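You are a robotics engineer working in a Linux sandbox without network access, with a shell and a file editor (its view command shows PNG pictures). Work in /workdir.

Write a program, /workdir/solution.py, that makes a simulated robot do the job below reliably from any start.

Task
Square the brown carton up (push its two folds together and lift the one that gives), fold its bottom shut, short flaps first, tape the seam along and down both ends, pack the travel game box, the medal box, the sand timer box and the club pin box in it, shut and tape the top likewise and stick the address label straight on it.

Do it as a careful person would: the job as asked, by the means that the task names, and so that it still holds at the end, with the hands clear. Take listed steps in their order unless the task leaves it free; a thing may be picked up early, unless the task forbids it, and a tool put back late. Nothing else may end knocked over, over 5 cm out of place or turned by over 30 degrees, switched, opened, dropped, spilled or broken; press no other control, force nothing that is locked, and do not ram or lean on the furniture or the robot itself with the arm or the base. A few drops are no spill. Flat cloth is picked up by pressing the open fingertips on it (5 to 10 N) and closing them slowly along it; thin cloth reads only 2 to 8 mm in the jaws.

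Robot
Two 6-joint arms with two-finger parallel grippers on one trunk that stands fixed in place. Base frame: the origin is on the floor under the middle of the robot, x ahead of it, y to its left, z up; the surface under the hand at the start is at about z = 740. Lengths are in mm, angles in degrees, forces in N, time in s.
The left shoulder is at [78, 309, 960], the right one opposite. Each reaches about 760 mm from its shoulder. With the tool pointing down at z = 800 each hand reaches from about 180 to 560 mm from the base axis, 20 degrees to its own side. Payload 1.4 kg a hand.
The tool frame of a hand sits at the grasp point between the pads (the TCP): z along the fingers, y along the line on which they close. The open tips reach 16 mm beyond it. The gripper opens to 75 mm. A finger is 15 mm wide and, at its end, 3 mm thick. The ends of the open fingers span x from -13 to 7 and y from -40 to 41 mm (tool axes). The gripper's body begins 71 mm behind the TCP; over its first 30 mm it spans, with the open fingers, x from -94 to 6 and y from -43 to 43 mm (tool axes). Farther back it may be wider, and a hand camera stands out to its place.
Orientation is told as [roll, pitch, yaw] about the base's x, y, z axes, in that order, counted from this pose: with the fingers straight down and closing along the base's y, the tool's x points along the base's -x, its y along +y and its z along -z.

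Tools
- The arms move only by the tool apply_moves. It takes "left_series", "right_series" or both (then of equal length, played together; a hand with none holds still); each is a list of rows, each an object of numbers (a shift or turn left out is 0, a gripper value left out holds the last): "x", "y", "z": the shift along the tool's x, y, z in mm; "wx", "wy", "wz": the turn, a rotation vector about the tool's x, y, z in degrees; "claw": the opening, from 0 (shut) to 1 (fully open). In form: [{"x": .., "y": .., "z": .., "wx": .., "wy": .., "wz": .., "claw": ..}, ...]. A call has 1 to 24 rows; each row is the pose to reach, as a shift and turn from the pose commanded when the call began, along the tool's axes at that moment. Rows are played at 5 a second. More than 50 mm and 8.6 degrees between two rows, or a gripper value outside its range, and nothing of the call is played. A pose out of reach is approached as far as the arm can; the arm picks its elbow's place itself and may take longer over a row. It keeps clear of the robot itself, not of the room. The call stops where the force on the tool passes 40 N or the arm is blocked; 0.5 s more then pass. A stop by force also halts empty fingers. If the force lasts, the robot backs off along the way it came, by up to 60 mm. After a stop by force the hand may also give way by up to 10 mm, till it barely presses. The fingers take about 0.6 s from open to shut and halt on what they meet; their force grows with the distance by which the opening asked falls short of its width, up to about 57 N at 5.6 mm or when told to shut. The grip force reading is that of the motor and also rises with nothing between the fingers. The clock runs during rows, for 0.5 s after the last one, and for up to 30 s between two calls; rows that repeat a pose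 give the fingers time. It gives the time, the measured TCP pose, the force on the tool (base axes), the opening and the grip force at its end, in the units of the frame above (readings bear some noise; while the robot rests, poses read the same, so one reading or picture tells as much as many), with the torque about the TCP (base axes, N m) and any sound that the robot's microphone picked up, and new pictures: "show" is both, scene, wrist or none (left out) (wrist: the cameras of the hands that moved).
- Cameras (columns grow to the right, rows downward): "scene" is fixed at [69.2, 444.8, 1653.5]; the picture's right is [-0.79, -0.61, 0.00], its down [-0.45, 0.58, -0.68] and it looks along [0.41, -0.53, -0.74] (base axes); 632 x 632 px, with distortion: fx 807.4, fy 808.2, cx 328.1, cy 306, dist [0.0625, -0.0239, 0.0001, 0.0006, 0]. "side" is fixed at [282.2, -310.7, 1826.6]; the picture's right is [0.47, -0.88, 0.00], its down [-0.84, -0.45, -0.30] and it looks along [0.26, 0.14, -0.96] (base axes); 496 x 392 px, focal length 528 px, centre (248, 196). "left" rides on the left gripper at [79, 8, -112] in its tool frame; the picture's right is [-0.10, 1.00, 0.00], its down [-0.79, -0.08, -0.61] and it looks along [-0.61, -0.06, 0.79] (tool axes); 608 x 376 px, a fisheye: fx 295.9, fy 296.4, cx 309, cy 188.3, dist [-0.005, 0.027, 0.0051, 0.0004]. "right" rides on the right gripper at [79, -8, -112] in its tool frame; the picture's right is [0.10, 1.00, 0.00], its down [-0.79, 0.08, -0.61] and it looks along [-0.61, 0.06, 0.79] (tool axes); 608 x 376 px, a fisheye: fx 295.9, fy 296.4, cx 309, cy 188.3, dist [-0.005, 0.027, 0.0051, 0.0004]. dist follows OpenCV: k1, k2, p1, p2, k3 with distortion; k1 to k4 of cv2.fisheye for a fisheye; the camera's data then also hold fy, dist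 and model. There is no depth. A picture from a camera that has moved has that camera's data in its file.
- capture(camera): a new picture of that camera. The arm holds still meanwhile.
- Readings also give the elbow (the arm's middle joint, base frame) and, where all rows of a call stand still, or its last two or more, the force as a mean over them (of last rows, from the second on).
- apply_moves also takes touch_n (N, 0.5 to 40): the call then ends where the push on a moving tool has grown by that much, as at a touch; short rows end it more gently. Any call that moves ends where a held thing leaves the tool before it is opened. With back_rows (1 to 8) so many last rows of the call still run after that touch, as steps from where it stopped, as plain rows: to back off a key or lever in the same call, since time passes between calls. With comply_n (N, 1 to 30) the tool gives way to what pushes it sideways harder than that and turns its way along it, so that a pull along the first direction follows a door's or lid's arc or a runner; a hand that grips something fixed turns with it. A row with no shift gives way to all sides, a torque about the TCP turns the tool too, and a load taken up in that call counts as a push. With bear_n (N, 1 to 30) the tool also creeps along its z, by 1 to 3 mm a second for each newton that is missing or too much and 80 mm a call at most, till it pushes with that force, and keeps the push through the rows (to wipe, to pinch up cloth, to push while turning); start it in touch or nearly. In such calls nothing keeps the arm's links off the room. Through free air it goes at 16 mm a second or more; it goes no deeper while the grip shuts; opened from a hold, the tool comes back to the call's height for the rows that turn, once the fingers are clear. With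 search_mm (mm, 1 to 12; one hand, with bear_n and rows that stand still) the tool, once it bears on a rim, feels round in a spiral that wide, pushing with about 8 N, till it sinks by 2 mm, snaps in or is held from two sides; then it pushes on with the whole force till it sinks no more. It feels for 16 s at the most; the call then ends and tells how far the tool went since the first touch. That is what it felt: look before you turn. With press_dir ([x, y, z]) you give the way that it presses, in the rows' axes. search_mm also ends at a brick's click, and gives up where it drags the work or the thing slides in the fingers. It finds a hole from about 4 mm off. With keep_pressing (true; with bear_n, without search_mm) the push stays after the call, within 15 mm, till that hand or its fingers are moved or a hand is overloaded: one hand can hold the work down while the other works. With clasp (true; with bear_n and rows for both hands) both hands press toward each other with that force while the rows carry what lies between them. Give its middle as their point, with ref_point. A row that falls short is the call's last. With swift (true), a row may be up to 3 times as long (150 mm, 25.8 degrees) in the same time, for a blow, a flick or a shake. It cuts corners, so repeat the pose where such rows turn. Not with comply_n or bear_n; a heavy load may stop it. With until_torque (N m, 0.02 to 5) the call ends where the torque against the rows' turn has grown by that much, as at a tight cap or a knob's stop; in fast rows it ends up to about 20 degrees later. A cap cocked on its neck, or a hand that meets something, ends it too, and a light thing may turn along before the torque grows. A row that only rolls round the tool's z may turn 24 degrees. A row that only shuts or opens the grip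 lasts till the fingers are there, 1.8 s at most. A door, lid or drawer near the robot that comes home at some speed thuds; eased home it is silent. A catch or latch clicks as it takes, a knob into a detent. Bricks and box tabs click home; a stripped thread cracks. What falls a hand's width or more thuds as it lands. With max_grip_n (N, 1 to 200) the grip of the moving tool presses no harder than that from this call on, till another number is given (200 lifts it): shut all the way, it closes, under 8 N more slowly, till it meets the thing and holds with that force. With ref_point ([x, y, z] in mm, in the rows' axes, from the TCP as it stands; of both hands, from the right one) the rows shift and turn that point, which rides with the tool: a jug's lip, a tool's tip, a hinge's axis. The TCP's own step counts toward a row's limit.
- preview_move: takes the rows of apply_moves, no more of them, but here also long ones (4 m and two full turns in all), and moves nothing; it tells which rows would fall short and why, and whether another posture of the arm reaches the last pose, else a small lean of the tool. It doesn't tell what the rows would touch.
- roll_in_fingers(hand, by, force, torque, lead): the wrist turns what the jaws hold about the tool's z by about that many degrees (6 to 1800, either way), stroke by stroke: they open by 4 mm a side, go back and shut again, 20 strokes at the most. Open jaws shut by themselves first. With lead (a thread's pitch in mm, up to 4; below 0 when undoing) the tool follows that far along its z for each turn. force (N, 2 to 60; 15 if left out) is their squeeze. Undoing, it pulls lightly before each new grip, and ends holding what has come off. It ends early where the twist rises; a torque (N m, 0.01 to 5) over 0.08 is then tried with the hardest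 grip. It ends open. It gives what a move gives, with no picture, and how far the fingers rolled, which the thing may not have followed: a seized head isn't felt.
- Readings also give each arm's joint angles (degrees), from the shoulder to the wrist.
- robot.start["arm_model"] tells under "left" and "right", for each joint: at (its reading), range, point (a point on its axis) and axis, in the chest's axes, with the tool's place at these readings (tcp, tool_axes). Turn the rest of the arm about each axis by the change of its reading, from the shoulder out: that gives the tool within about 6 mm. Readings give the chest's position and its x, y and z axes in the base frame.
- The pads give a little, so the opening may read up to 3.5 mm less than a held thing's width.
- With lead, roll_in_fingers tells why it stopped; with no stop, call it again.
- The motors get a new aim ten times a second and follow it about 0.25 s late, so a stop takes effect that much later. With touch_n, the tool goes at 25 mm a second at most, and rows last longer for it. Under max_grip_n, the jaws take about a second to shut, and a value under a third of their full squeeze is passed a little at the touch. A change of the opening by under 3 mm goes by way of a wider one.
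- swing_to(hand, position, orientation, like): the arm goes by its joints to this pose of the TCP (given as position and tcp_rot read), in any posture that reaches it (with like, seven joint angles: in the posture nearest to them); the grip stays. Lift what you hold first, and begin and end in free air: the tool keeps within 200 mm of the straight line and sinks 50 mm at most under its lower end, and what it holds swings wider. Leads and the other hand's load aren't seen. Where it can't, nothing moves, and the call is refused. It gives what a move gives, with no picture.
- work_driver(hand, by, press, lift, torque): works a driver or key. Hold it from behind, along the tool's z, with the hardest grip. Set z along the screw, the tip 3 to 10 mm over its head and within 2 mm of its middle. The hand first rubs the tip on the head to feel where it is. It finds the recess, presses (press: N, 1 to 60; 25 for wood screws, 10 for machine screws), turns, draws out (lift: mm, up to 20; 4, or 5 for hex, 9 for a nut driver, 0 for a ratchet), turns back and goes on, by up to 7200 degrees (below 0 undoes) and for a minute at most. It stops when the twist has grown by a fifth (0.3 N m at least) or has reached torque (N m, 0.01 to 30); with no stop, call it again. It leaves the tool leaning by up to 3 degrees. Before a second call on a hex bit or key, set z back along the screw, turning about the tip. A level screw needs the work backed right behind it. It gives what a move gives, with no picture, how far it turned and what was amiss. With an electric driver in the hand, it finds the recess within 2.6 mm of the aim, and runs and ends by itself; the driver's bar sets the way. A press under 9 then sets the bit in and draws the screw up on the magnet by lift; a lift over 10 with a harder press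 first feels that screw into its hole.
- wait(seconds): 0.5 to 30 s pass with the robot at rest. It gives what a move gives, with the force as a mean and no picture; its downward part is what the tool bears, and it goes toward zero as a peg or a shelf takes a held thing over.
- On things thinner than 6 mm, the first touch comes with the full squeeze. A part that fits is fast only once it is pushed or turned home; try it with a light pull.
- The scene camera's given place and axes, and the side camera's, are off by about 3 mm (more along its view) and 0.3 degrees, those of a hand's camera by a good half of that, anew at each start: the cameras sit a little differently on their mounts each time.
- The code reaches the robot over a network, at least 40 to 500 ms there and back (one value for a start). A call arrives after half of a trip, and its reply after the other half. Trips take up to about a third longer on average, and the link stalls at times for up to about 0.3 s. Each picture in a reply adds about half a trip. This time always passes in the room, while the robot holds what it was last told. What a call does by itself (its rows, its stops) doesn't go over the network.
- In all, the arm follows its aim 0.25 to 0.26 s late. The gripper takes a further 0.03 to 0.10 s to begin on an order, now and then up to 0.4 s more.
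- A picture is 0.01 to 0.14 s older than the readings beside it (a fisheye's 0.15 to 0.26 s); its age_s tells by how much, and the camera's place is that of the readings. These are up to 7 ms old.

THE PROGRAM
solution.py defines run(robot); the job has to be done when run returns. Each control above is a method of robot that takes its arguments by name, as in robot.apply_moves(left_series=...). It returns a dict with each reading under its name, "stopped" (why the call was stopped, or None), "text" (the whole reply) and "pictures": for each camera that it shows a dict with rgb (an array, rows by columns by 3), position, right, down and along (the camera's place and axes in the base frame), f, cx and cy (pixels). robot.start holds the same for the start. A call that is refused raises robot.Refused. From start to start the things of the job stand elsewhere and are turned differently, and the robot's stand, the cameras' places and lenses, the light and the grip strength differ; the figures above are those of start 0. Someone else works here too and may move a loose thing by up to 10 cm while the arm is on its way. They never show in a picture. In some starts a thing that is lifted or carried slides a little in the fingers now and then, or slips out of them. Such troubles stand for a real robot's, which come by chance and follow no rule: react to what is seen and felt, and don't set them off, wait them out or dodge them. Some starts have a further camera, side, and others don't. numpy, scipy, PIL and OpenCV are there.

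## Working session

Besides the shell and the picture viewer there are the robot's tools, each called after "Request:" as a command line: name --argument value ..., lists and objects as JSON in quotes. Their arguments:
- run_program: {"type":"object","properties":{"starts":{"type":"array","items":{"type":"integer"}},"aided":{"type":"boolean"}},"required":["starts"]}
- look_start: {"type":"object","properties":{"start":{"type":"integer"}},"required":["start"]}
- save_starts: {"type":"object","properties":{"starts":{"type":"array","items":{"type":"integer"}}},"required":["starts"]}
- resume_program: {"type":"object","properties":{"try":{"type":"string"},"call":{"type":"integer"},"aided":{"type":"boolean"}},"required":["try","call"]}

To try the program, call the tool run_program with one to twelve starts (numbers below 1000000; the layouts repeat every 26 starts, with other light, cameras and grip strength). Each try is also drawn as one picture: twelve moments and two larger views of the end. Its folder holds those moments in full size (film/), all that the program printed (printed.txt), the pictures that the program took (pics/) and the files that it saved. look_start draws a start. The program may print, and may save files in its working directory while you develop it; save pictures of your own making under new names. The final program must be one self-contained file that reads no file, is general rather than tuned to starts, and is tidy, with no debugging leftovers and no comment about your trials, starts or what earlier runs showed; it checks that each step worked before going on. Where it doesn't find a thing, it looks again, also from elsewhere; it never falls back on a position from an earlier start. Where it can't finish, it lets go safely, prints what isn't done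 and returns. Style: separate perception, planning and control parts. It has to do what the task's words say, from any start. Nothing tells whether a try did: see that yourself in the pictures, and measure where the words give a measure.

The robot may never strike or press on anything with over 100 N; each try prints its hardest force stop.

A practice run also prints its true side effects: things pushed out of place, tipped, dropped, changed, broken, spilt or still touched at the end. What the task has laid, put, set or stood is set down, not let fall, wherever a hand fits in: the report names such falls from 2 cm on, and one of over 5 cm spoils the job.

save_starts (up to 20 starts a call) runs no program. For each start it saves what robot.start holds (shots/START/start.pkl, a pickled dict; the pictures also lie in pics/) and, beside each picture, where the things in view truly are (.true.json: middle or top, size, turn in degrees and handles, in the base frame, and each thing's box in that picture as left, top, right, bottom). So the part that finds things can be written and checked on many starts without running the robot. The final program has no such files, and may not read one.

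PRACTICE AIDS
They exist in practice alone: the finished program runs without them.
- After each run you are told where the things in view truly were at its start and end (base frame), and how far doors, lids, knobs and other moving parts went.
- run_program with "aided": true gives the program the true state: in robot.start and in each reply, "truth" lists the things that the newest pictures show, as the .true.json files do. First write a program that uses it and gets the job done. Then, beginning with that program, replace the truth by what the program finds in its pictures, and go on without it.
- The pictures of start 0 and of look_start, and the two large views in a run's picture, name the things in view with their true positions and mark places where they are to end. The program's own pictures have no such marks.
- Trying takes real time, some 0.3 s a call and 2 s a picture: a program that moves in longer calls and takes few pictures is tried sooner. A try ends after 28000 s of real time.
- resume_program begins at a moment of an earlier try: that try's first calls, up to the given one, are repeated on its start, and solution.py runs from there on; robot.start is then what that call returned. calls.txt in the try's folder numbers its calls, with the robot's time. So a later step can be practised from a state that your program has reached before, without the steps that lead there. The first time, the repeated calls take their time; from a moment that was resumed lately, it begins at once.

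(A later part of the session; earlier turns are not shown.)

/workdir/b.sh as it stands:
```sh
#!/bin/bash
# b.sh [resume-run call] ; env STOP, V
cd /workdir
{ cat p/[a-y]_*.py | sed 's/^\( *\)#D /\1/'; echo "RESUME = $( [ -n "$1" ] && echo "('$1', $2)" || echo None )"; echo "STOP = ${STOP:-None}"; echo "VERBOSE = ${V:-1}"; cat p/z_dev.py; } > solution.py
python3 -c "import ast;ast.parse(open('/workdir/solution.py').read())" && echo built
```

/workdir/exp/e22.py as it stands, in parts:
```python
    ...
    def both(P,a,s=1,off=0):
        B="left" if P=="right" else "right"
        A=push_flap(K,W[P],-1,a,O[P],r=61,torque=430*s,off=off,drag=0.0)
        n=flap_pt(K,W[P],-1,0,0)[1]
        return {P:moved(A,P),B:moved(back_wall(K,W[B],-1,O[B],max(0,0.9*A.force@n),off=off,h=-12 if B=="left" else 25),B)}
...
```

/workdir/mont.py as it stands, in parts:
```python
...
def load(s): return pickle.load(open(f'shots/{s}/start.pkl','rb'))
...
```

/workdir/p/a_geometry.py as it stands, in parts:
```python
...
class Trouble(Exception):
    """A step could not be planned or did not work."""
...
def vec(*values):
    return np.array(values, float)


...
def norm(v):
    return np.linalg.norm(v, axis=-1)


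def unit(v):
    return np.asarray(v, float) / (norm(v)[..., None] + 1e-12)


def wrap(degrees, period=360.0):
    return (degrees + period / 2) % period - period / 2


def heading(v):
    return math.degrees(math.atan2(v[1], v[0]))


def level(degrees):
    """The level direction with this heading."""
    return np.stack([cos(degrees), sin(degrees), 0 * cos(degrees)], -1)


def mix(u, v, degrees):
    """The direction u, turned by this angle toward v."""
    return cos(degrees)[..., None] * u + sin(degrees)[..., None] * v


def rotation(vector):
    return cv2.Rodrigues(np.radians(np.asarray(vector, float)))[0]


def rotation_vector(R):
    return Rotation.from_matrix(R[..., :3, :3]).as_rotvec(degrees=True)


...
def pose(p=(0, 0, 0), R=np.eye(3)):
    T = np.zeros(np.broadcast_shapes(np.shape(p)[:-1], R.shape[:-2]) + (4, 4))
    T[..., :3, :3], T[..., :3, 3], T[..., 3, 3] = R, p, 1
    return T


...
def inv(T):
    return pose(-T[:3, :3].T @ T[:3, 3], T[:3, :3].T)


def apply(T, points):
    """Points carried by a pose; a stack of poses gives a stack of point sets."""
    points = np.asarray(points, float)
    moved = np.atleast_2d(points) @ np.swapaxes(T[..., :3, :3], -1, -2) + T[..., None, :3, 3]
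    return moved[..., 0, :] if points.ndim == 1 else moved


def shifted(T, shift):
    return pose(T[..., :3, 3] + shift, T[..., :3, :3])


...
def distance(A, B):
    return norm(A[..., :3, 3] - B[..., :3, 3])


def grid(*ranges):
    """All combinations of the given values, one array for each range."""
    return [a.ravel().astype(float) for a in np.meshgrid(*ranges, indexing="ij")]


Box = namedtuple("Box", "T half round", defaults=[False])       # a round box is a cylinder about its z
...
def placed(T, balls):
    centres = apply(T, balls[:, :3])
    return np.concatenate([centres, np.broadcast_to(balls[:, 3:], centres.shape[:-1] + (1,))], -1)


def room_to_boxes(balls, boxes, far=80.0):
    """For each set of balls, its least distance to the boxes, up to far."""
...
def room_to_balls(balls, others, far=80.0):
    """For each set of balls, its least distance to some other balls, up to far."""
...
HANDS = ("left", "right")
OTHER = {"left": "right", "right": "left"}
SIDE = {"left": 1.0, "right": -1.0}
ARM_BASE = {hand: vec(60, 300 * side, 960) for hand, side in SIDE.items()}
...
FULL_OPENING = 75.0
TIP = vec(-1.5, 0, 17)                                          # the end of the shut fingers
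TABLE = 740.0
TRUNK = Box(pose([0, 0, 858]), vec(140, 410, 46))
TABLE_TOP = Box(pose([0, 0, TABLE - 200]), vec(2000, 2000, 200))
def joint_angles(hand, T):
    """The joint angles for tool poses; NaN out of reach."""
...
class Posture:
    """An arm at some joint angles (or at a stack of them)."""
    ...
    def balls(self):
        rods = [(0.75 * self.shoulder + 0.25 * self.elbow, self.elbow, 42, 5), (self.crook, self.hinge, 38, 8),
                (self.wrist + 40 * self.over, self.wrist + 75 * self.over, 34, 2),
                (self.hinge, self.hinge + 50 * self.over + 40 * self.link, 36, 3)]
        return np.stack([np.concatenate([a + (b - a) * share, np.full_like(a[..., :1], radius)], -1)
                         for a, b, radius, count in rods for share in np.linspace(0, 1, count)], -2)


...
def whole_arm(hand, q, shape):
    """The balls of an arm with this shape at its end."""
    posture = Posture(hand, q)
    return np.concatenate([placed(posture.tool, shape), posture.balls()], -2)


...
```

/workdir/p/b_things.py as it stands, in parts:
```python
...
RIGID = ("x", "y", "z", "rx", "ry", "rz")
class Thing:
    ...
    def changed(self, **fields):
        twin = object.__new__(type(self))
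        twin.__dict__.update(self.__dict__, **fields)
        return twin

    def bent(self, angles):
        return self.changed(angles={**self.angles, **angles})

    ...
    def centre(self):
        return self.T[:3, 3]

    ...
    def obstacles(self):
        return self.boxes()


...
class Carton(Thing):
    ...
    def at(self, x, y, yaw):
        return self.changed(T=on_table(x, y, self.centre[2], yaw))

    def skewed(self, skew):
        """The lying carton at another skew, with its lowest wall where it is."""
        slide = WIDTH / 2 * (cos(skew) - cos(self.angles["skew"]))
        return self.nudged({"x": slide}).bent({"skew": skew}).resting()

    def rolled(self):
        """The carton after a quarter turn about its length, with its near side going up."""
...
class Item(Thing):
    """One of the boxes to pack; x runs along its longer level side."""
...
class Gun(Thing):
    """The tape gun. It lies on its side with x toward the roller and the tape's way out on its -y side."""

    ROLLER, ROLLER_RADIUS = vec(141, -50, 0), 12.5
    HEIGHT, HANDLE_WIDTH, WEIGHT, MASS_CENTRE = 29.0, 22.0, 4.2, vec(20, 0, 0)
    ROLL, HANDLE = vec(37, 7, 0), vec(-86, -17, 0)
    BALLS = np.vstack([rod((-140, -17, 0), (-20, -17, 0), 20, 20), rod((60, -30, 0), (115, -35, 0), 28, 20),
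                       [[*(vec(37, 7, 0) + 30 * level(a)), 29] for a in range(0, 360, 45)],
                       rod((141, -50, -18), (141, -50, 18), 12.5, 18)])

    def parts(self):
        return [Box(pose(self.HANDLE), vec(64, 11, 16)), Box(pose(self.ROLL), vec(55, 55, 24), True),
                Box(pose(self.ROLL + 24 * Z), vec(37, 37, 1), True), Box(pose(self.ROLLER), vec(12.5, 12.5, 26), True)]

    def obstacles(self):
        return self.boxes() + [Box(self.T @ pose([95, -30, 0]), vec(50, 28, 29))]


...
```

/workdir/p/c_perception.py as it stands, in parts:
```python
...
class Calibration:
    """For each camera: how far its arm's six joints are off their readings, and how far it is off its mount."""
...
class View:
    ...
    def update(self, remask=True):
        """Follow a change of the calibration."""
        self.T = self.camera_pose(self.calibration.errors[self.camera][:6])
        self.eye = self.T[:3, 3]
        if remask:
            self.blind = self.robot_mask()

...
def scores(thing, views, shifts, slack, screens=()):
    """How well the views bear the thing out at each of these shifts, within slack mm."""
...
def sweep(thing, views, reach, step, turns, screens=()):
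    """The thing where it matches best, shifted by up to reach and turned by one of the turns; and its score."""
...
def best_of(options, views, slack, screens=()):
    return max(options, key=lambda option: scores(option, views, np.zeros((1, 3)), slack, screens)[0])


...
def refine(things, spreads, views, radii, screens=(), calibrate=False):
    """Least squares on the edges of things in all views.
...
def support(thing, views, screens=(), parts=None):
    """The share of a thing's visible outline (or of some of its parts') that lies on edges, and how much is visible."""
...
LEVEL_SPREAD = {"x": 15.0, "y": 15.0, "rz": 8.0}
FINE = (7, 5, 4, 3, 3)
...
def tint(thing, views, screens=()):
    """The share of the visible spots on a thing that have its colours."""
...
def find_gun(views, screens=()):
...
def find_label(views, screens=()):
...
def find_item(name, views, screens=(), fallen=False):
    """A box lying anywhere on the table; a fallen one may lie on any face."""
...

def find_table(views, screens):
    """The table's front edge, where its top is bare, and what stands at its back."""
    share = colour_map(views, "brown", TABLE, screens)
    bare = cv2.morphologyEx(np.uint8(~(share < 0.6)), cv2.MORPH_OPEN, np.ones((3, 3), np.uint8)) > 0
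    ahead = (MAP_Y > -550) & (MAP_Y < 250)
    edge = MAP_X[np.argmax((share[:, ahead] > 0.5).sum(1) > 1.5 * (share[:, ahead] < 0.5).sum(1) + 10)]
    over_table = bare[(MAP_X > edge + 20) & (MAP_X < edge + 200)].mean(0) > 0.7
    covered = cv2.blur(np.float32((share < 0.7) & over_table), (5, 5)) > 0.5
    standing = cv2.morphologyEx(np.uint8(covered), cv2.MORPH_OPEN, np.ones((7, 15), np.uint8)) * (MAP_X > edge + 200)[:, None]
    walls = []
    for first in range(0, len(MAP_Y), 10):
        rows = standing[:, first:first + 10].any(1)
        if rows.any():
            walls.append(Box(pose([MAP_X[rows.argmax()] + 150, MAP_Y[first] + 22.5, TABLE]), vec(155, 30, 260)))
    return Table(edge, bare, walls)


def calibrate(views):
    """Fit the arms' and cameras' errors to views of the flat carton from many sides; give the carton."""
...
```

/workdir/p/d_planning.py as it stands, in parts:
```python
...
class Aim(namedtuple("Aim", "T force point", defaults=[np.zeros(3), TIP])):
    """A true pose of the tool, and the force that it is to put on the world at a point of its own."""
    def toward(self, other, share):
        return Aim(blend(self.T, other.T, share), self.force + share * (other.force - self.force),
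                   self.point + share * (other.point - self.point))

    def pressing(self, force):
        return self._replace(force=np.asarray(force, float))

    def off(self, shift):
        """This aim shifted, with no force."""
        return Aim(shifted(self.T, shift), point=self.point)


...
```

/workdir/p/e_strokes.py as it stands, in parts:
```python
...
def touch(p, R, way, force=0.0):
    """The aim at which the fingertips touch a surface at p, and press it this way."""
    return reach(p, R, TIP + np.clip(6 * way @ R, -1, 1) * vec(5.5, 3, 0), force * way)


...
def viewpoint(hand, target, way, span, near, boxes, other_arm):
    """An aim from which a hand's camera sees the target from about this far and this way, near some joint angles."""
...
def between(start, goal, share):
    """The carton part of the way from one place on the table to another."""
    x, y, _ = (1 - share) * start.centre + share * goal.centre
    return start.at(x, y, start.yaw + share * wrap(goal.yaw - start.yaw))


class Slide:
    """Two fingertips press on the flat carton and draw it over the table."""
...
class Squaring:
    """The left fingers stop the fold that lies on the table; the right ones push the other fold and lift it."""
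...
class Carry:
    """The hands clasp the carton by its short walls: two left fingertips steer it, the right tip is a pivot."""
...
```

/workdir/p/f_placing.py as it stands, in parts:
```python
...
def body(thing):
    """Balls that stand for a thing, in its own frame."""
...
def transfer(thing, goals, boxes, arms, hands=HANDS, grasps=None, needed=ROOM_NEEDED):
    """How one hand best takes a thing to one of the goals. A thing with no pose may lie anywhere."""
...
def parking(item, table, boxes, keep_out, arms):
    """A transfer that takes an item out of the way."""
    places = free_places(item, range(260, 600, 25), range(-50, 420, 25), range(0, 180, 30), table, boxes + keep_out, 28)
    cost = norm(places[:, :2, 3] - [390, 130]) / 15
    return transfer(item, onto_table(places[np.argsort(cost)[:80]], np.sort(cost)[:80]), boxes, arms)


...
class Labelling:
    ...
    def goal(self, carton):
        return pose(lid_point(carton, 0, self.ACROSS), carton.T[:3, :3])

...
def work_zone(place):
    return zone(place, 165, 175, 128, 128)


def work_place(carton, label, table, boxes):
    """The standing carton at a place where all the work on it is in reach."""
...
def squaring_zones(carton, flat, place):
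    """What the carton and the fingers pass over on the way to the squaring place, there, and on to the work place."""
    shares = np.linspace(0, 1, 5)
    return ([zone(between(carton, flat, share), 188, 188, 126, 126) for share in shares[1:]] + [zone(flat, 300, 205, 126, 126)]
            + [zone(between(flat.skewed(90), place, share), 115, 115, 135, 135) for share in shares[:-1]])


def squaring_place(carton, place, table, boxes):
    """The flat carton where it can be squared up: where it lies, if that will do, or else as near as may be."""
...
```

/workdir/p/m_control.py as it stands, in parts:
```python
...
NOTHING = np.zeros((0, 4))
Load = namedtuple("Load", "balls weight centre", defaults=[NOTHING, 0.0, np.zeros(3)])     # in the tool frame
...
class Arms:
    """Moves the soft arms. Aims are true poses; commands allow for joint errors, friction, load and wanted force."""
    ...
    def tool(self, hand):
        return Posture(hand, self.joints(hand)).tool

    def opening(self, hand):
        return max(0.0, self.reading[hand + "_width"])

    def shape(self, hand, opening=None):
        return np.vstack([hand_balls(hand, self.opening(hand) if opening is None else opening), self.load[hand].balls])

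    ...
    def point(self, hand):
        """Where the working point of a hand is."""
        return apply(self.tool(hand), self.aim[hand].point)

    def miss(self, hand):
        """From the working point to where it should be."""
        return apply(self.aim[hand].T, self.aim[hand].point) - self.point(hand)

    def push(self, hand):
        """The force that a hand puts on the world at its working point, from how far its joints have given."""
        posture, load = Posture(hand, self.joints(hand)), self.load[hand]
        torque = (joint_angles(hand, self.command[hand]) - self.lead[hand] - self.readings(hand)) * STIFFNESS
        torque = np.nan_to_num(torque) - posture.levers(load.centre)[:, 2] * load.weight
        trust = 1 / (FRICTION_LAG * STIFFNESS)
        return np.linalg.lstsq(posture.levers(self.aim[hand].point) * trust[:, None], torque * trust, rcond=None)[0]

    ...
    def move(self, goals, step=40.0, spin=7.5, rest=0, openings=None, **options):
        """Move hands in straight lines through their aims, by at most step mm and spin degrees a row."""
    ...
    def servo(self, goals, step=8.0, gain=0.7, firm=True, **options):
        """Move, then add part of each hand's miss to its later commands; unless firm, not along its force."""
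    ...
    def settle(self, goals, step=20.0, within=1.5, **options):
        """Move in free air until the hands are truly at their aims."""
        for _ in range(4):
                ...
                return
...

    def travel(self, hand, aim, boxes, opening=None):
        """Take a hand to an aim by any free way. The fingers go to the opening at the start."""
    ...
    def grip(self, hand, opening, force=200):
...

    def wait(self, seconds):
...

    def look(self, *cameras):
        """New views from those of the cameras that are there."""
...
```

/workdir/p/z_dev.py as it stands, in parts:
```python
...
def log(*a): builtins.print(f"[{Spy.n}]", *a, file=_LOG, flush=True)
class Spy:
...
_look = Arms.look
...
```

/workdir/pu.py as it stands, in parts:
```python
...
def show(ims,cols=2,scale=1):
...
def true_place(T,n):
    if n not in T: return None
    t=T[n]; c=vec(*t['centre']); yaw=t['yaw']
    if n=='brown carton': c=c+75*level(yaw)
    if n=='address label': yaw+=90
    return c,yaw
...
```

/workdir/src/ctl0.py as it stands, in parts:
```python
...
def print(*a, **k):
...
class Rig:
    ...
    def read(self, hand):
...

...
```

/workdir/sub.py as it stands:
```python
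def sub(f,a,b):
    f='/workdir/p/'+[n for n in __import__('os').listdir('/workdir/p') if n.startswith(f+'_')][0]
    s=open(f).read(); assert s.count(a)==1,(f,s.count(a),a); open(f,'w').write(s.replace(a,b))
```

```bash
cd /workdir; cat exp/e23.py exp/e24.py exp/e25.py exp/e27.py exp/e29.py exp/e30.py
```

```text
C0=(420,-172); PSI=129.5; TOP=920.5
H=grasp(30,-55,gz=-3); P=apply(inv(H),ROLLER); D=level(PSI)
def roll_at(s,z,lean,f=(0,0)):
    return Aim(gun(C0,PSI,s,z,lean)@H,D*f[0]+Z*f[1],P)
def tapes(g): print([t for t in g.seen.get("truth",[]) if "tape" in t["name"] and "gun" not in t["name"]])
def run(robot):
    g = Rig(robot, state=(33,171))
    KEY=["bottom flap","gun"]
    g.load["right"]=(4.2,apply(inv(H),[20,0,0]))
    K=Kpose(420,-172,-50,90,866)
    for s,z in ((-170,868),(-126,868),(-126,920),(-100,933),(0,933),(113,933),(126,868)):
        print(s,z,[int(joint_margin("right",roll_at(s,z,l).T)) for l in range(-30,91,15)])
    BX=Kboxes(K,{(w,-1):90 for w in WALLS})+STUFF19
    travel(g,"right",roll_at(-165,868,0).T,BX,held=placed(inv(H),GUN_BALLS)); g.tell("pre",["right"])
    g.look("scene",KEY)
    g.go(right=[roll_at(-130,868,0),roll_at(-126,868,0,(5,0))],step=8,hold=2); g.tell("press"); g.look("scene",KEY); tapes(g)
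    g.go(right=[roll_at(-126,895,0,(5,1))],step=6,hold=1); g.tell("up"); g.look("scene",KEY); tapes(g)
    g.go(right=[roll_at(-126,TOP,0,(5,1))]+[roll_at(-113.5-12.5*cos(a),TOP+12.5*sin(a),0,(5*cos(a)+sin(a),-6*sin(a))) for a in (30,60,90)],step=6,hold=1); g.tell("corner"); g.look("scene",KEY); tapes(g)
    g.go(right=[roll_at(-70,TOP+12.5,10,(1,-8))],step=6,hold=1); g.tell("top"); g.look("scene",KEY); tapes(g)
    g.go(right=[roll_at(-20,TOP+12.5,10,(1,-8))],step=6,hold=1); g.tell("top"); g.look("scene",KEY); tapes(g); g.look("side"); g.look("left"); g.look("right")
C0=(420,-172); PSI=129.5; TOP=920.5
H=grasp(30,-55,gz=-3); P=apply(inv(H),ROLLER); D=level(PSI); N=np.cross(Z,D)
def roll_at(s,z,lean,f=(0,0)):
    return Aim(gun(C0,PSI,s,z,lean)@H,D*f[0]+Z*f[1],P)
def tapes(g): print([t for t in g.seen.get("truth",[]) if "tape" in t["name"] and "gun" not in t["name"]])
def run(robot):
    g = Rig(robot, state=(34,177))
    KEY=["bottom flap"]
    g.load["right"]=(4.2,apply(inv(H),[20,0,0]))
    K=Kpose(420,-172,-50,90,866)
    g.go(right=[roll_at(-126,TOP-8,0,(4,1)),roll_at(-126,TOP+5,0,(0,1)),roll_at(-124,TOP+24,0,(0,1))],step=6,hold=1); g.tell("corner"); g.look("scene",KEY)
    g.go(right=[roll_at(-100,TOP+24,0,(1,0)),roll_at(-95,TOP+12.5,0,(1,0)),roll_at(-95,TOP+12.5,0,(1,-6))],step=6,hold=1); g.tell("top"); g.look("scene",KEY); tapes(g)
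    g.go(right=[roll_at(-50,TOP+12.5,0,(1,-6))],step=6,hold=1); g.tell("top"); g.look("scene",KEY); tapes(g)
    g.go(right=[roll_at(20,TOP+12.5,-5,(1,-6))],step=6,hold=1); g.tell("top"); g.look("scene",KEY); tapes(g); g.look("side"); g.look("left"); g.look("right")
    A=g.aim["left"]
    g.go(left=[Aim(A.T),Aim(shifted(A.T,Z*30+D*30))],step=8); g.look("scene",KEY); g.wait(10); g.look("scene",KEY)
C0=(420,-172); PSI=129.5; TOP=920.5
H=grasp(30,-55,gz=-3); P=apply(inv(H),ROLLER); D=level(PSI); N=np.cross(D,Z)
def roll_at(s,z,lean,f=(0,0)):
    return Aim(gun(C0,PSI,s,z,lean)@H,D*f[0]+Z*f[1],P)
def tapes(g): print([t for t in g.seen.get("truth",[]) if "tape" in t["name"] and "gun" not in t["name"]])
def run(robot):
    g = Rig(robot, state=(35,192))
    KEY=["bottom flap"]
    g.load["right"]=(4.2,apply(inv(H),[20,0,0]))
    K=Kpose(420,-172,-50,90,866)
    BX=Kboxes(K,{(w,-1):90 for w in WALLS})+STUFF19
    L=lambda z,f=0,n=52: tip(vec(*C0,z)+D*0+N*n,[-0.16,-0.93,-0.34],x=[-0.76,0.34,-0.56],point=vec(4,0,17),force=-Z*f)
    travel(g,"left",shifted(L(945).T,[10,70,0]),BX+[(pose([430,-185,1050]),vec(50,50,130))],0)
    g.go(right=[roll_at(100,TOP+12.5,5,(1,-6))],step=6,hold=1); g.tell("top"); g.look("scene",KEY)
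    g.go(left=[L(940),L(TOP),L(TOP,9)],step=8,hold=1); g.tell("hold")
    g.go(right=[roll_at(100,TOP+12.5,45,(0,-4)),roll_at(102,TOP+12.5,45,(0,0)),roll_at(110,TOP+16,45),roll_at(132,TOP+12,45),roll_at(132,TOP-15,45)],step=6,spin=4,hold=1); g.tell("corner"); g.look("scene",KEY)
    g.go(right=[roll_at(126,TOP-15,45),roll_at(126,TOP-15,45,(-3,0))],step=6,hold=1); g.tell("wall"); g.look("scene",KEY)
    g.go(right=[roll_at(126,TOP-70,45,(-3,-1))],step=6,hold=1); g.tell("down"); g.look("scene",KEY)
    for lean in (35,25,15):
        B=vec(131,-27,0); G=gun(C0,PSI,126,TOP-70,lean); over=max(0,113.5-(apply(G,B)-vec(*C0,0))@D)
        g.go(right=[roll_at(126+over,TOP-70,lean,(-3,0))],step=6,spin=3,hold=1); g.tell(f"lean {lean}"); g.look("scene",KEY)
    g.go(right=[roll_at(170,TOP-75,15,(0,0))],step=6,hold=1); g.tell("off"); g.look("scene",KEY); g.look("side"); g.look("right")
C0=(420,-172); PSI=129.5; TOP=920.5
H=grasp(30,-55,gz=-3); P=apply(inv(H),ROLLER); D=level(PSI); N=np.cross(D,Z)
def roll_at(s,z,lean,f=(0,0)):
    return Aim(gun(C0,PSI,s,z,lean)@H,D*f[0]+Z*f[1],P)
def tapes(g): print([t for t in g.seen.get("truth",[]) if "tape" in t["name"] and "gun" not in t["name"]])
def run(robot):
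    g = Rig(robot, state=(38,211))
    g.load["right"]=(4.2,apply(inv(H),[20,0,0]))
    K=Kpose(420,-172,-50,90,866)
    A=g.aim["left"]; g.go(left=Aim(A.T,-15*Z,A.point),step=8)
    def at(s,z,lean,f=(0,0)):
        g.go(right=roll_at(s,TOP+z,lean,f),step=6,spin=4)
        G=g.read("right")@inv(H); p=apply(G,ROLLER)-vec(*C0,TOP); F=g.force("right")
        print(g.n,(s,z,lean),"->",vec(p@D,p@N,p[2]),f"lean {math.degrees(math.atan2(-G[:3,0]@D,-G[2,0])):.0f}",vec(F@D,F[2]))
    at(126,-15,50); at(126,-15,50,(-4,0)); at(126,-15,50,(-5.5,0))
    for z in (-30,-45,-60): at(126,z,50,(-5.5,-1))
    g.look("scene",["flap"])
    for lean in (45,40,35,30,25,20,15,10): at(126+max(0,37-lean)*0.35,-60,lean,(-5.5,0))
    g.look("scene",["flap"])
    at(140,-60,10); at(175,-60,15); at(175,60,15)
    g.go(left=[Aim(A.T),shifted(A.T,Z*25),shifted(A.T,vec(-20,120,40))],step=15)
    BX=Kboxes(K,{(w,-1):90 for w in WALLS})+STUFF19
    G=pose([414,-586,769],turn(Z,10))
    travel(g,"right",shifted(G@H,80*Z),BX,held=placed(inv(H),GUN_BALLS))
    g.go(right=shifted(G@H,3*Z),step=10,hold=1); g.load["right"]=None; g.go(right=G@H); g.grip("right",0.7); g.go(right=shifted(G@H,90*Z),step=20)
    g.look("scene",["gun"])
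    travel(g,"left",viewpoint("left",vec(*C0,930)+D*260,vec(*C0,890)+D*113)[1],BX); g.look("left")
    travel(g,"right",viewpoint("right",vec(*C0,990)-D*200-N*100,vec(*C0,900)-D*113)[1],BX+GUN19); g.look("right")
def run(robot):
    g = Rig(robot)
    BX=STUFF19[:4]+[(pose([561,70,777]),vec(59,60,38))]+STUFF19[5:]+GUN19
    def L(p,az,pitch,s,f=0): return tip(p,level(az)*cos(pitch)-Z*sin(pitch),y=s*Z,force=-Z*f,point=vec(-2,0,16))
    for pitch in (0,10,20,30):
        print(pitch,[(int(joint_margin("left",L((x,y,815),0,pitch,s).T))) for x,y in ((494,70),(520,200),(640,70),(540,-40)) for s in (1,-1)],
          [int(boxes_distance(np.vstack([placed(L((494,70,815),0,pitch,s).T,hand_balls("left",20)),solve_arms("left",L((494,70,815),0,pitch,s).T)[1]])[None],BX[:4]+TRUNK)[0]) for s in (1,-1)])
    S=1;PI=20
    travel(g,"right",viewpoint("right",(470,-170,860),(490,70,815),floor=800)[1],BX,1)
    travel(g,"left",L((455,70,819),0,PI,S).T,BX,0.3); g.tell("pre",["left"]); g.look("right",["label"]); g.look("left")
    g.go(left=L((494,70,815),0,PI,S),step=8,hold=2); g.tell("in",["left"]); g.look("right",["label"])
    g.grip("left",0); g.tell("shut",["left"]); g.look("right",["label"]); g.look("left")
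    g.go(left=L((490,70,835),0,PI,S),step=5,hold=2); g.tell("up",["left"]); g.look("right",["label"])
    g.go(left=L((470,70,860),0,PI,S),step=5,hold=2); g.tell("up",["left"]); g.look("right",["label"])
    g.go(left=L((440,70,900),0,PI,S),step=8,hold=2); g.tell("up",["left"]); g.look("right",["label"]); g.look("left")
def run(robot):
    g = Rig(robot,state=(41,16))
    BX=STUFF19+GUN19+[(pose([385,-260,746]),vec(125,185,7))]
    def L(p,az,pitch,s=1,f=0): return tip(p,level(az)*cos(pitch)-Z*sin(pitch),y=s*Z,force=-Z*f,point=vec(-2,0,16))
    az=-60; d=level(az); p=vec(440,-230,752); K=["label"]
    R=lambda s,z,f=0,n=0: tip(p+d*s+Z*z+level(az+90)*n,[0.3,0.5,-0.8],x=[-1,0,0],force=-Z*f,point=vec(0,0,17))
    travel(g,"right",R(60,50).T,BX,0)
    travel(g,"left",L(p+Z*70,az,35).T,BX); g.look("right",K)
    g.go(left=L(p+Z*40-d*5,az,35),step=6,hold=1); g.look("right",K)
    g.go(left=L(p+Z*8,az,35),step=6,hold=1); g.tell("down",["left"]); g.look("right",K)
    g.go(right=[R(60,5),R(60,0,5)],step=8,hold=2); g.tell("press"); g.look("right",K)
    g.grip("left",0.12); g.look("right",K)
    g.go(left=L(p+Z*10-d*35,az,35),step=5,hold=1); g.tell("out"); g.look("right",K)
    g.go(left=L(p+Z*60-d*80,az,35),step=15,hold=1); g.look("right",K)
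    g.go(right=[R(60,0),R(60,30)],step=8); g.look("right",K)
    g.go(right=[R(40,5),R(40,0,4),R(-8,0,4),R(-8,0),R(-8,40)],step=8); g.look("right",K); g.look("side",K); g.look("left")
```

```bash
cd /workdir; python3 - <<'EOF'
from sub import sub
sub('c','''def find_table(views, screens):''','''def rescan(carton, loose, views, screens):
    """The carton with each of its loose angles, in turn, at the one of its values that the views show."""
    for key, values in loose.items():
        carton = best_of([carton.skewed(a) if key == "skew" else carton.bent({key: a}) for a in values], views, 3, screens)
    return carton


def locate(guesses, views, screens=(), loose=None):
    """A thing close to one of the guesses or, if it has been moved, a hand's length from there; None if it is not."""
    loose = loose or {}
    spread = {**LEVEL_SPREAD, **dict.fromkeys(loose, 5.0)}
    found = []
    for reach, step, turns in ((16, 4, range(-8, 9, 4)), (135, 9, range(-42, 43, 6))):
        for guess in guesses:
            guess = rescan(sweep(rescan(guess, loose, views, screens), views, reach, step, turns, screens)[0], loose, views, screens)
            thing, = refine([sweep(guess, views, 8, 4, (-3, 0, 3), screens)[0]], [spread], views, FINE, screens)
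            share, visible = support(thing, views, screens)
            #D log(f"   locate r{reach} {thing.centre} {thing.yaw:.1f} support {share:.2f}/{visible} tint {tint(thing, views, screens):.2f}", [round(thing.angles[k]) for k in loose])
            if share > 0.45 and visible > 15 and tint(thing, views, screens) > 0.33:
                found.append((visible * (share - 0.35), share, thing))
        if found and max(share for _, share, _ in found) > 0.7:
            break
    return max(found, key=lambda match: match[0])[2] if found else None


def locate_held(thing, tool, views):
    """A thing between the fingers, where it may have slid along them or turned about their line; None if it is not."""
    x, z = grid(*[range(-24, 25, 4)] * 2)
    shifts = np.column_stack([x, 0 * x, z]) @ tool[:3, :3].T
    turns = np.arange(-32, 33, 4)
    options = [thing.changed(T=tool @ pose(R=rotation(turn * Y)) @ inv(tool) @ thing.T) for turn in turns]
    table = np.array([scores(option, views, shifts, 3) for option in options]) - 0.1 * np.add.outer(np.abs(turns), norm(shifts))
    i, j = np.unravel_index(table.argmax(), table.shape)
    thing, = refine([options[i].changed(T=shifted(options[i].T, shifts[j]))], [dict.fromkeys(RIGID, 3.0)], views, FINE)
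    share, visible = support(thing, views)
    #D log(f"   held: turn {turns[i]} shift {x[j]},{z[j]} support {share:.2f}/{visible}")
    return thing if share > 0.45 and visible > 15 else None


def find_table(views, screens):''')
EOF
cat > p/x_job.py <<'EOF'
# =============================================================================
# THE JOB: looking, picking and placing
# =============================================================================
# Joint angles from which the hands' cameras see the table from many sides. The first of each is its rest.
SURVEY = {
    "left": np.array([[8, -31, 126, 65, 80, -25], [-24, -39, 147, 69, 35, 62], [34, 51, 57, 43, 50, 74],
                      [42, -2, 134, 10, 113, -39], [45, -36, 145, 41, 103, 64]], float),
    "right": np.array([[7, -28, 125, 59, 88, 19], [-4, -22, 131, 42, 55, -25], [-1, -26, 130, 54, 57, 47],
                       [-1, 33, 79, 55, 108, -1], [80, -16, 141, 54, 142, -83]], float)}
UNSEEN = [TRUNK, Box(pose([0, 0, TABLE]), vec(2000, 2000, 100)), Box(pose([1150, 0, TABLE]), vec(500, 2000, 300))]
CARTON, GUN, LABEL = "carton", "tape gun", "address label"
Held = namedtuple("Held", "name grasp width")


class Workplace:
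    """Keeps track of the things on the table and in the hands."""

    def __init__(self, robot):
        self.calibration = Calibration()
        self.arms = Arms(robot, self.calibration)
        self.table = None
        self.things, self.packed, self.held = {}, {}, {}
        self.doubts = {}                                        # for a thing: other states that it may be in

    @property
    def carton(self):
        return self.things[CARTON]

    def screens(self, *without):
        """The boxes of what stands on the table."""
        without += tuple(held.name for held in self.held.values())
        return [box for name, thing in self.things.items() if name not in without for box in thing.obstacles()]

    def boxes(self, *without):
        return [TRUNK, TABLE_TOP] + self.table.walls + self.screens(*without)

    def both_arms(self):
        return {hand: self.arms.balls(hand) for hand in HANDS}

    def survey(self):
        """Look at the table from many sides, learn the arms' and cameras' errors, and find everything."""
        def visit(hand, q):
            self.arms.travel(hand, Aim(Posture(hand, q).tool), UNSEEN, opening=0)

        for hand in HANDS:
            visit(hand, SURVEY[hand][0])
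        views = self.arms.look("scene", "side", *HANDS)
        for hand in HANDS:
            for q in SURVEY[hand][1:]:
                visit(hand, q)
                views += self.arms.look(hand)
            visit(hand, SURVEY[hand][0])
        things = {CARTON: calibrate(views)}
        for hand in HANDS:
            self.arms.recalibrated(hand)
        if things[CARTON] is None:
            raise Trouble("the carton is not to be seen")
        things.update({GUN: find_gun(views), LABEL: find_label(views)})
        screens = [box for thing in things.values() if thing for box in thing.obstacles()]
        things.update({name: find_item(name, views, screens) for name in Item.SIZES})
        #D for name, thing in things.items(): log(name, thing and (thing.centre, round(thing.yaw, 1)))
        for name, thing in things.items():
            if thing is None:
                raise Trouble(f"the {name} is not to be seen")
        self.things = things
        self.table = find_table(views, self.screens())
        #D log("edge", self.table.edge, "walls", [int(w.T[0, 3] - 155) for w in self.table.walls], self.calibration.joints("left"), self.calibration.joints("right"))

    def watch(self, target, hands=HANDS, aside=30.0, span=330.0):
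        """Take hands to where their cameras see a place."""
        for hand in hands:
            way = mix(level(heading(target - ARM_BASE[hand]) - SIDE[hand] * aside), -Z, 50)
            aim = viewpoint(hand, target, way, span, self.arms.joints(hand), self.boxes(), self.arms.balls(OTHER[hand]))
            self.arms.travel(hand, aim, self.boxes(), FULL_OPENING)

    def withdraw(self, hand):
        """Take a hand back to its own side."""
        self.arms.travel(hand, Aim(Posture(hand, PARKED).tool), self.boxes())

    def observe(self, name, loose=None, cameras=("scene", *HANDS)):
        """Find a thing anew, and tell how far it is from where it was expected."""
        known = self.things[name]
        found = locate([known, *self.doubts.get(name, [])], self.arms.look(*cameras), self.screens(name), loose)
        #D log("   truth", truth_of(name))
        if found is None:
            raise Trouble(f"the {name} is not where it was")
        self.things[name], self.doubts[name] = found, []
        return distance(found.T, known.T) + 2 * abs(wrap(found.yaw - known.yaw))

    def place_hands(self, aims, openings):
        """Take hands to their aims, each when the other is out of its way."""
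        def blocked(hand):
            arm = whole_arm(hand, joint_angles(hand, aims[hand].T), self.arms.shape(hand, openings[hand]))
            return room_to_balls(arm, self.arms.balls(OTHER[hand])) < 15

        order = sorted(aims, key=blocked)
        if blocked(order[0]):
            self.withdraw(OTHER[order[0]])
        for hand in order:
            self.arms.travel(hand, aims[hand], self.boxes(), openings[hand])

    def approach(self, name, aims, openings, loose=None):
        """Take hands to their aims near a thing, and make sure that it is still there."""
        self.place_hands(aims, openings)
        if self.observe(name, loose, ("scene", *aims)) > 25:
            raise Trouble(f"the {name} has moved")

    def pick(self, name, hand, grasp, width):
        arms = self.arms
        self.approach(name, {hand: Aim(shifted(self.things[name].T @ grasp, 50 * Z))}, {hand: min(FULL_OPENING, width + 26)})
        aim = Aim(self.things[name].T @ grasp)
        arms.settle({hand: aim.off(36 * Z)})
        arms.move({hand: aim}, step=12, rest=1)
        #D log("   pick miss", arms.miss(hand))
        if arms.miss(hand)[2] < -7:
            raise Trouble(f"the fingers do not get round the {name}")
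        arms.grip(hand, 0, 200 if name == GUN else 30)
        #D log("   width", arms.opening(hand), width)
        if not -6 < arms.opening(hand) - width < 4:
            arms.grip(hand, width + 26)
            raise Trouble(f"the {name} is not between the fingers")
        self.hold(hand, Held(name, grasp, width))
        arms.move({hand: aim.off(50 * Z)}, step=15)

    def hold(self, hand, held):
        thing, into_tool = self.things[held.name], inv(held.grasp)
        self.held[hand] = held
        self.arms.load[hand] = Load(placed(into_tool, body(thing)), thing.WEIGHT, apply(into_tool, thing.MASS_CENTRE))

    def check_grasp(self, hand):
        """See how the held thing sits in the fingers now."""
        arms, held = self.arms, self.held[hand]
        if arms.opening(hand) < held.width - 8:
            raise Trouble(f"the {held.name} has slipped out")
        thing = self.things[held.name].changed(T=arms.tool(hand) @ inv(held.grasp))
        thing = locate_held(thing, arms.tool(hand), arms.look(hand, bare=True))
        #D log("   truth", truth_of(held.name), "seen", thing and (thing.centre, inv(held.grasp) @ inv(thing.T) @ arms.tool(hand) @ vec(0, 0, 0, 1), rotation_vector(inv(held.grasp) @ inv(thing.T) @ arms.tool(hand))))
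        if thing:
            self.hold(hand, held._replace(grasp=inv(thing.T) @ arms.tool(hand)))

    def put(self, hand, path, spare=20.0):
        """Take the held thing down a path of poses, let it go, and go back the same way."""
        arms, name = self.arms, self.held[hand].name
        arms.travel(hand, Aim(path[0] @ self.held[hand].grasp), self.boxes())
        self.check_grasp(hand)
        aims = [Aim(T @ self.held[hand].grasp) for T in path]
        arms.settle({hand: aims[0]})
        for aim in aims[1:-1]:
            arms.servo({hand: aim}, step=15)
        arms.move({hand: aims[-1].pressing(-(1.5 + arms.load[hand].weight) * Z)}, step=10, rest=1)
        #D log("   put miss", arms.miss(hand))
        self.things[name] = self.things[name].changed(T=path[-1])
        arms.load[hand] = Load()
        arms.move({hand: aims[-1]})
        arms.grip(hand, self.held.pop(hand).width + spare)
        arms.move({hand: aims[-2::-1]}, step=15)

    def shift(self, name, transfer):
        self.pick(name, transfer.hand, transfer.grasp, transfer.width)
        self.put(transfer.hand, transfer.path)
        self.observe(name, cameras=("scene", transfer.hand))


PARKED = vec(-15, -30, 115, 70, 90, 0)
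OPEN_FLAPS, ANY_FLAP = range(-20, 21, 5), range(-20, 146, 5)


# =============================================================================
# THE JOB: its steps
# =============================================================================
class Job(Workplace):
    def __init__(self, robot):
        super().__init__(robot)
        self.place = self.gun_home = None

    def lay_out(self):
        """Choose where to work, clear that part of the table, and bring the flat carton to where it can be squared."""
        fixed = self.boxes(CARTON, *Item.SIZES)
        self.place = work_place(self.carton, self.things[LABEL], self.table, fixed)
        flat = squaring_place(self.carton, self.place, self.table, fixed)
        #D log("place", self.place.centre, self.place.yaw, "flat", flat.centre, flat.yaw)
        keep_out = squaring_zones(self.carton, flat, self.place) + [work_zone(self.place)]
        for name in Item.SIZES:
            item = self.things[name]
            if room_to_boxes(placed(item.T, body(item)), keep_out) < 0:
                self.shift(name, parking(item, self.table, self.boxes(name), keep_out, self.both_arms()))
        if distance(flat.T, self.carton.T) + abs(flat.yaw - self.carton.yaw) > 1:
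            self.slide(flat)

    def slide(self, goal):
        arms, plan = self.arms, Slide(self.carton, goal, self.boxes(CARTON))
        self.approach(CARTON, {hand: plan.aim(hand, self.carton).off(40 * Z) for hand in HANDS}, dict.fromkeys(HANDS, 0))
        start = self.carton
        arms.move({hand: [plan.aim(hand, start).off(3 * Z), plan.aim(hand, start)] for hand in HANDS}, step=12, rest=1)
        count = math.ceil((distance(start.T, goal.T) + 1.5 * abs(goal.yaw - start.yaw)) / 25)
        for k in range(count):
            here, there = between(start, goal, k / count), between(start, goal, (k + 1) / count)
            misses = arms.servo({hand: plan.aim(hand, there, here) for hand in HANDS}, firm=False)
            #D log("   slide", misses)
        arms.move({hand: [plan.aim(hand, goal).off(up * Z) for up in (0, 40)] for hand in HANDS}, step=12)
        self.things[CARTON], self.doubts[CARTON] = goal, [start]
        self.observe(CARTON)

    def square(self):
        """Push the folds together, lift the one that gives, and bend the walls past square so that they stay."""
        arms, plan = self.arms, Squaring(self.carton, self.boxes(CARTON))
        skew = self.carton.angles["skew"]
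        outward = {hand: -SIDE[hand] * self.carton.T[:3, 0] for hand in HANDS}
        self.approach(CARTON, {hand: plan.aim(hand, self.carton, skew).off(14 * outward[hand] + 40 * Z) for hand in HANDS},
                      dict.fromkeys(HANDS, 0))
        carton, rise = self.carton, dict.fromkeys(HANDS, 0.0)

        def aims(skew, share=1.0, back=0.0, hands=HANDS):
            planned = {hand: plan.aim(hand, carton, skew, share) for hand in hands}
            return {hand: aim._replace(T=shifted(aim.T, back * outward[hand] + rise[hand] * Z)) for hand, aim in planned.items()}

        beside = aims(skew, 0, 12)
        arms.settle({hand: aim.off(8 * Z) for hand, aim in beside.items()})
        if skew < 10:
            feelers = {hand: touch(apply(aim.T, TIP) * [1, 1, 0] + TABLE * Z, aim.T[:3, :3], -Z, 3) for hand, aim in beside.items()}
            arms.move(feelers, step=6, rest=2)
            rise = {hand: arms.point(hand)[2] - TABLE for hand in HANDS}
            #D log("   rise", rise)
        arms.move({hand: aim.off(0 * Z) for hand, aim in aims(skew, 0, 10).items()}, step=6)
        arms.move(aims(skew, 0.25), step=4)
        for group in ((2,), (5,), (8,), (12, 20), (30, 40, 50), (60, 70, 80, 90), (plan.BACKED,)):
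            series = [aims(angle) for angle in group if angle >= skew]
            if series:
                arms.move({hand: [both[hand] for both in series] for hand in HANDS}, step=8)
                #D log("   square", group, *[(arms.miss(h), arms.push(h)) for h in HANDS])
        arms.move({"left": [arms.aim["left"].off(0 * Z), arms.aim["left"].off(70 * outward["left"] + 60 * Z)]}, step=15)
        arms.move({"right": [aims(angle)["right"] for angle in range(plan.BACKED + 5, plan.OVER + 1, 5)]}, step=10)
        #D log("   over", arms.miss("right"), arms.push("right"))
        arms.wait(25)
        arms.move({"right": [aims(angle, 0.5)["right"] for angle in range(plan.OVER, 90, -5)]}, step=10)
        arms.move({"right": [arms.aim["right"].off(shift) for shift in (12 * outward["right"] + 2 * Z, 30 * outward["right"] + 35 * Z)]}, step=6)
        self.things[CARTON], self.doubts[CARTON] = carton.skewed(88), [carton]
        self.watch(self.carton.centre)
        self.observe(CARTON, {"skew": range(2, 121, 4)})
        if self.carton.angles["skew"] < 80:
            raise Trouble("the carton does not stay square")

    def carry(self, roll):
        """Clasp the carton and set it down at the work place, after a quarter turn if asked."""
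        arms, plan = self.arms, Carry(self.carton, self.place, roll, self.boxes(CARTON))
        self.approach(CARTON, {hand: plan.aim(hand, self.carton, back=30) for hand in HANDS}, {"left": plan.OPENING, "right": 0})
        start, path = self.carton, plan.path(self.carton)
        arms.settle({hand: plan.aim(hand, start, back=12) for hand in HANDS})
        arms.move({hand: [plan.aim(hand, start, back=2), plan.aim(hand, start, 1)] for hand in HANDS}, step=5, rest=1)
        #D log("   clasp", *[(arms.miss(h), arms.push(h)) for h in HANDS])
        end = (start.rolled() if roll else start).at(*self.place.centre[:2], self.place.yaw)
        self.things[CARTON], self.doubts[CARTON] = end, [start, start.at(*end.centre[:2], end.yaw)]
        arms.move({hand: [plan.aim(hand, place, 1) for place in path[1:]] for hand in HANDS}, step=15, rest=1)
        #D log("   down", *[(arms.miss(h), arms.push(h)) for h in HANDS])
        arms.move({hand: [plan.aim(hand, path[-1], back=back) for back in (0, 30)] for hand in HANDS}, step=8)
        self.watch(self.carton.centre)
        self.observe(CARTON, {"skew": range(78, 103, 3)})

    def stand(self):
        if self.carton.lying:
            self.carry(90)
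        if self.carton.lying:
            raise Trouble("the carton does not stand")

    def steps(self):
        return [("find the things", self.survey), ("make room", self.lay_out), ("square the carton up", self.square),
                ("stand it bottom up", self.stand)]
EOF
python3 - <<'EOF'
from sub import sub
sub('m','''    def readings(self, hand):''','''    def recalibrated(self, hand):
        """Follow a change of the calibration."""
        self.aim[hand] = Aim(self.tool(hand))

    def readings(self, hand):''')
sub('m','''    def look(self, *cameras):
        """New views from those of the cameras that are there."""
        joints = {hand: self.readings(hand) for hand in HANDS}
        shapes = {hand: (self.opening(hand), self.load[hand].balls) for hand in HANDS}''','''    def look(self, *cameras, bare=False):
        """New views from those of the cameras that are there; unless bare, what the hands hold is masked."""
        joints = {hand: self.readings(hand) for hand in HANDS}
        shapes = {hand: (self.opening(hand), NOTHING if bare else self.load[hand].balls) for hand in HANDS}''')
sub('e','''    def aim(self, hand, carton, toward=None, R=None):
        aim = touch(apply(carton.T, self.spots[hand]), self.R[hand] if R is None else R, -Z, self.FORCE)
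        if toward is None:
            return aim
        way = unit(apply(toward.T, self.spots[hand]) - apply(carton.T, self.spots[hand]))''','''    def aim(self, hand, carton, before=None, R=None):
        aim = touch(apply(carton.T, self.spots[hand]), self.R[hand] if R is None else R, -Z, self.FORCE)
        if before is None:
            return aim
        way = unit(apply(carton.T, self.spots[hand]) - apply(before.T, self.spots[hand]))''')
sub('b','''    """A pose, and the angles of whatever bends."""
''','''    """A pose, and the angles of whatever bends."""

    WEIGHT, MASS_CENTRE = 0.6, np.zeros(3)
''')
sub('z','''def _spy_look(self, *cameras):
    Spy.truth = {}
    n = Spy.n; views = _look(self, *cameras)''','''def truth_of(name):
    T = Spy.truth; f = lambda t: f"{t['centre']} {t.get('yaw')}"
    if name == "carton":
        walls = [T[k]["centre"] for k in ("brown carton", "brown carton back wall") if k in T]
        return (np.mean(walls, 0) if len(walls) == 2 else walls, T.get("brown carton", {}).get("yaw"))
    return [f(t) for k, t in T.items() if k == name]
def _spy_look(self, *cameras, **k):
    Spy.truth = {}
    n = Spy.n; views = _look(self, *cameras, **k)''')
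EOF
python3 -c "
import json;t=json.load(open('/workdir/shots/0/pics/000_side.true.json'))['things']
for a in t: print({k:v for k,v in a.items() if k!='box'})" | cut -c1-220 | head -24
timeout 60 python3 -c "
exec(open('pu.py').read())
for h in HANDS: print(Posture(h,PARKED).tool)"; ./b.sh
```

```text
{'name': 'brown carton', 'centre': [536.0, -223.0, 742.0], 'size': [220.0, 101.0, 4.0], 'yaw': -92.0, 'tilt': 0, 'foot_top_z': [740.0, 743.0]}
{'name': 'travel game box', 'centre': [557.0, 184.0, 757.0], 'size': [115.0, 52.0, 34.0], 'yaw': -33.0, 'tilt': 0, 'foot_top_z': [740.0, 774.0]}
{'name': 'brown carton inside', 'top': [491.0, -222.0, 818.0], 'size': [208.0, 138.0], 'yaw': -92.0}
{'name': 'medal box', 'centre': [729.0, -43.0, 753.0], 'size': [56.0, 50.0, 26.0], 'yaw': 168.0, 'tilt': 0, 'foot_top_z': [740.0, 766.0]}
{'name': 'sand timer box', 'centre': [401.0, 115.0, 757.0], 'size': [85.0, 34.0, 34.0], 'yaw': 119.0, 'tilt': 0, 'foot_top_z': [740.0, 774.0]}
{'name': 'club pin box', 'centre': [562.0, 51.0, 752.0], 'size': [60.0, 40.0, 24.0], 'yaw': 130.0, 'tilt': 0, 'foot_top_z': [740.0, 764.0]}
{'name': 'address label', 'centre': [676.0, 70.0, 815.0], 'size': [64.0, 96.0, 0.0], 'yaw': -90.0, 'tilt': 0, 'foot_top_z': [814.0, 816.0]}
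{'name': 'brown carton left bottom flap', 'centre': [452.0, -186.0, 748.0], 'handles': [[421.0, -209.0, 749.0]], 'moves': 'turns', 'axis': [-0.03, -1.0, 0.03], 'pivot': [490.0, -187.0, 748.0], 'now': 0.0, 'shut_open': [9
{'name': 'brown carton front bottom flap', 'centre': [447.0, -221.0, 742.0], 'handles': [[418.0, -184.0, 742.0]], 'moves': 'turns', 'axis': [0.03, 1.0, 0.0], 'pivot': [485.0, -222.0, 742.0], 'now': 0.0, 'shut_open': [90.
{'name': 'brown carton back bottom flap', 'centre': [442.0, -370.0, 751.0], 'handles': [[411.0, -405.0, 751.0]], 'moves': 'turns', 'axis': [-0.03, -1.0, 0.0], 'pivot': [480.0, -372.0, 751.0], 'now': 0.0, 'shut_open': [90
{'name': 'brown carton left wall', 'centre': [537.0, -188.0, 748.0], 'moves': 'turns', 'axis': [-1.0, 0.03, 0.0], 'pivot': [534.0, -263.0, 749.0], 'now': 2.0, 'shut_open': [90.0, 0.0]}
{'name': 'brown carton back wall', 'centre': [531.0, -373.0, 751.0], 'moves': 'turns', 'axis': [-1.0, 0.03, 0.0], 'pivot': [527.0, -483.0, 749.0], 'now': 178.0, 'shut_open': [90.0, 0.0]}
{'name': 'brown carton left top flap', 'centre': [622.0, -191.0, 748.0], 'handles': [[651.0, -192.0, 748.0]], 'moves': 'turns', 'axis': [0.03, 1.0, -0.03], 'pivot': [583.0, -190.0, 748.0], 'now': 0.0, 'shut_open': [90.0,
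{'name': 'brown carton front top flap', 'centre': [624.0, -226.0, 742.0], 'handles': [[654.0, -227.0, 742.0]], 'moves': 'turns', 'axis': [-0.03, -1.0, 0.0], 'pivot': [586.0, -225.0, 742.0], 'now': 0.0, 'shut_open': [90.0
{'name': 'brown carton back top flap', 'centre': [620.0, -376.0, 751.0], 'handles': [[649.0, -377.0, 751.0]], 'moves': 'turns', 'axis': [0.03, 1.0, 0.0], 'pivot': [581.0, -375.0, 751.0], 'now': 0.0, 'shut_open': [90.0, 0
[[  -0.9   -0.3    0.4  242.1]
 [  -0.2    1.     0.1  348.8]
 [  -0.4    0.    -0.9 1033.4]
 [   0.     0.     0.     1. ]]
[[  -0.9    0.3    0.4  242.1]
 [   0.2    1.    -0.1 -348.8]
 [  -0.4    0.    -0.9 1033.4]
 [   0.     0.     0.     1. ]]
built
```

```bash
cd /workdir; python3 - <<'EOF'
from sub import sub
sub('z','''        return (np.mean(walls, 0) if len(walls) == 2 else walls, T.get("brown carton", {}).get("yaw"))''','''        now = {"".join(w[0] if w != "back" else "k" for w in k.split()[2:]): round(t["now"]) for k, t in T.items() if "now" in t and "carton" in k}
        return f"{np.mean(walls, 0) if len(walls) == 2 else walls} {T.get('brown carton', {}).get('yaw')} " + " ".join(f"{k}{v}" for k, v in sorted(now.items()))''')
sub('f','''    about = boxes + carton.boxes()
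    ideal =''','''    about = boxes + carton.boxes()
    ideal =''')
EOF
cat > L.sh <<'EOF'
#!/bin/bash
# L.sh [run-number] [grep -v pattern]: logs of all tries of a run
n=${1:-$(ls /workdir/runs | tail -1 | cut -c1-3)}
for d in /workdir/runs/$(printf %03d $((10#$n)))_*; do echo "#### $(basename $d)"; grep -Ev "${2:-^$}" $d/log.txt | sed 's/array//g; s/  */ /g' | cut -c1-${W:-230} | tail -${N:-200}; done
EOF
chmod +x L.sh; ./b.sh
```

```text
built
```

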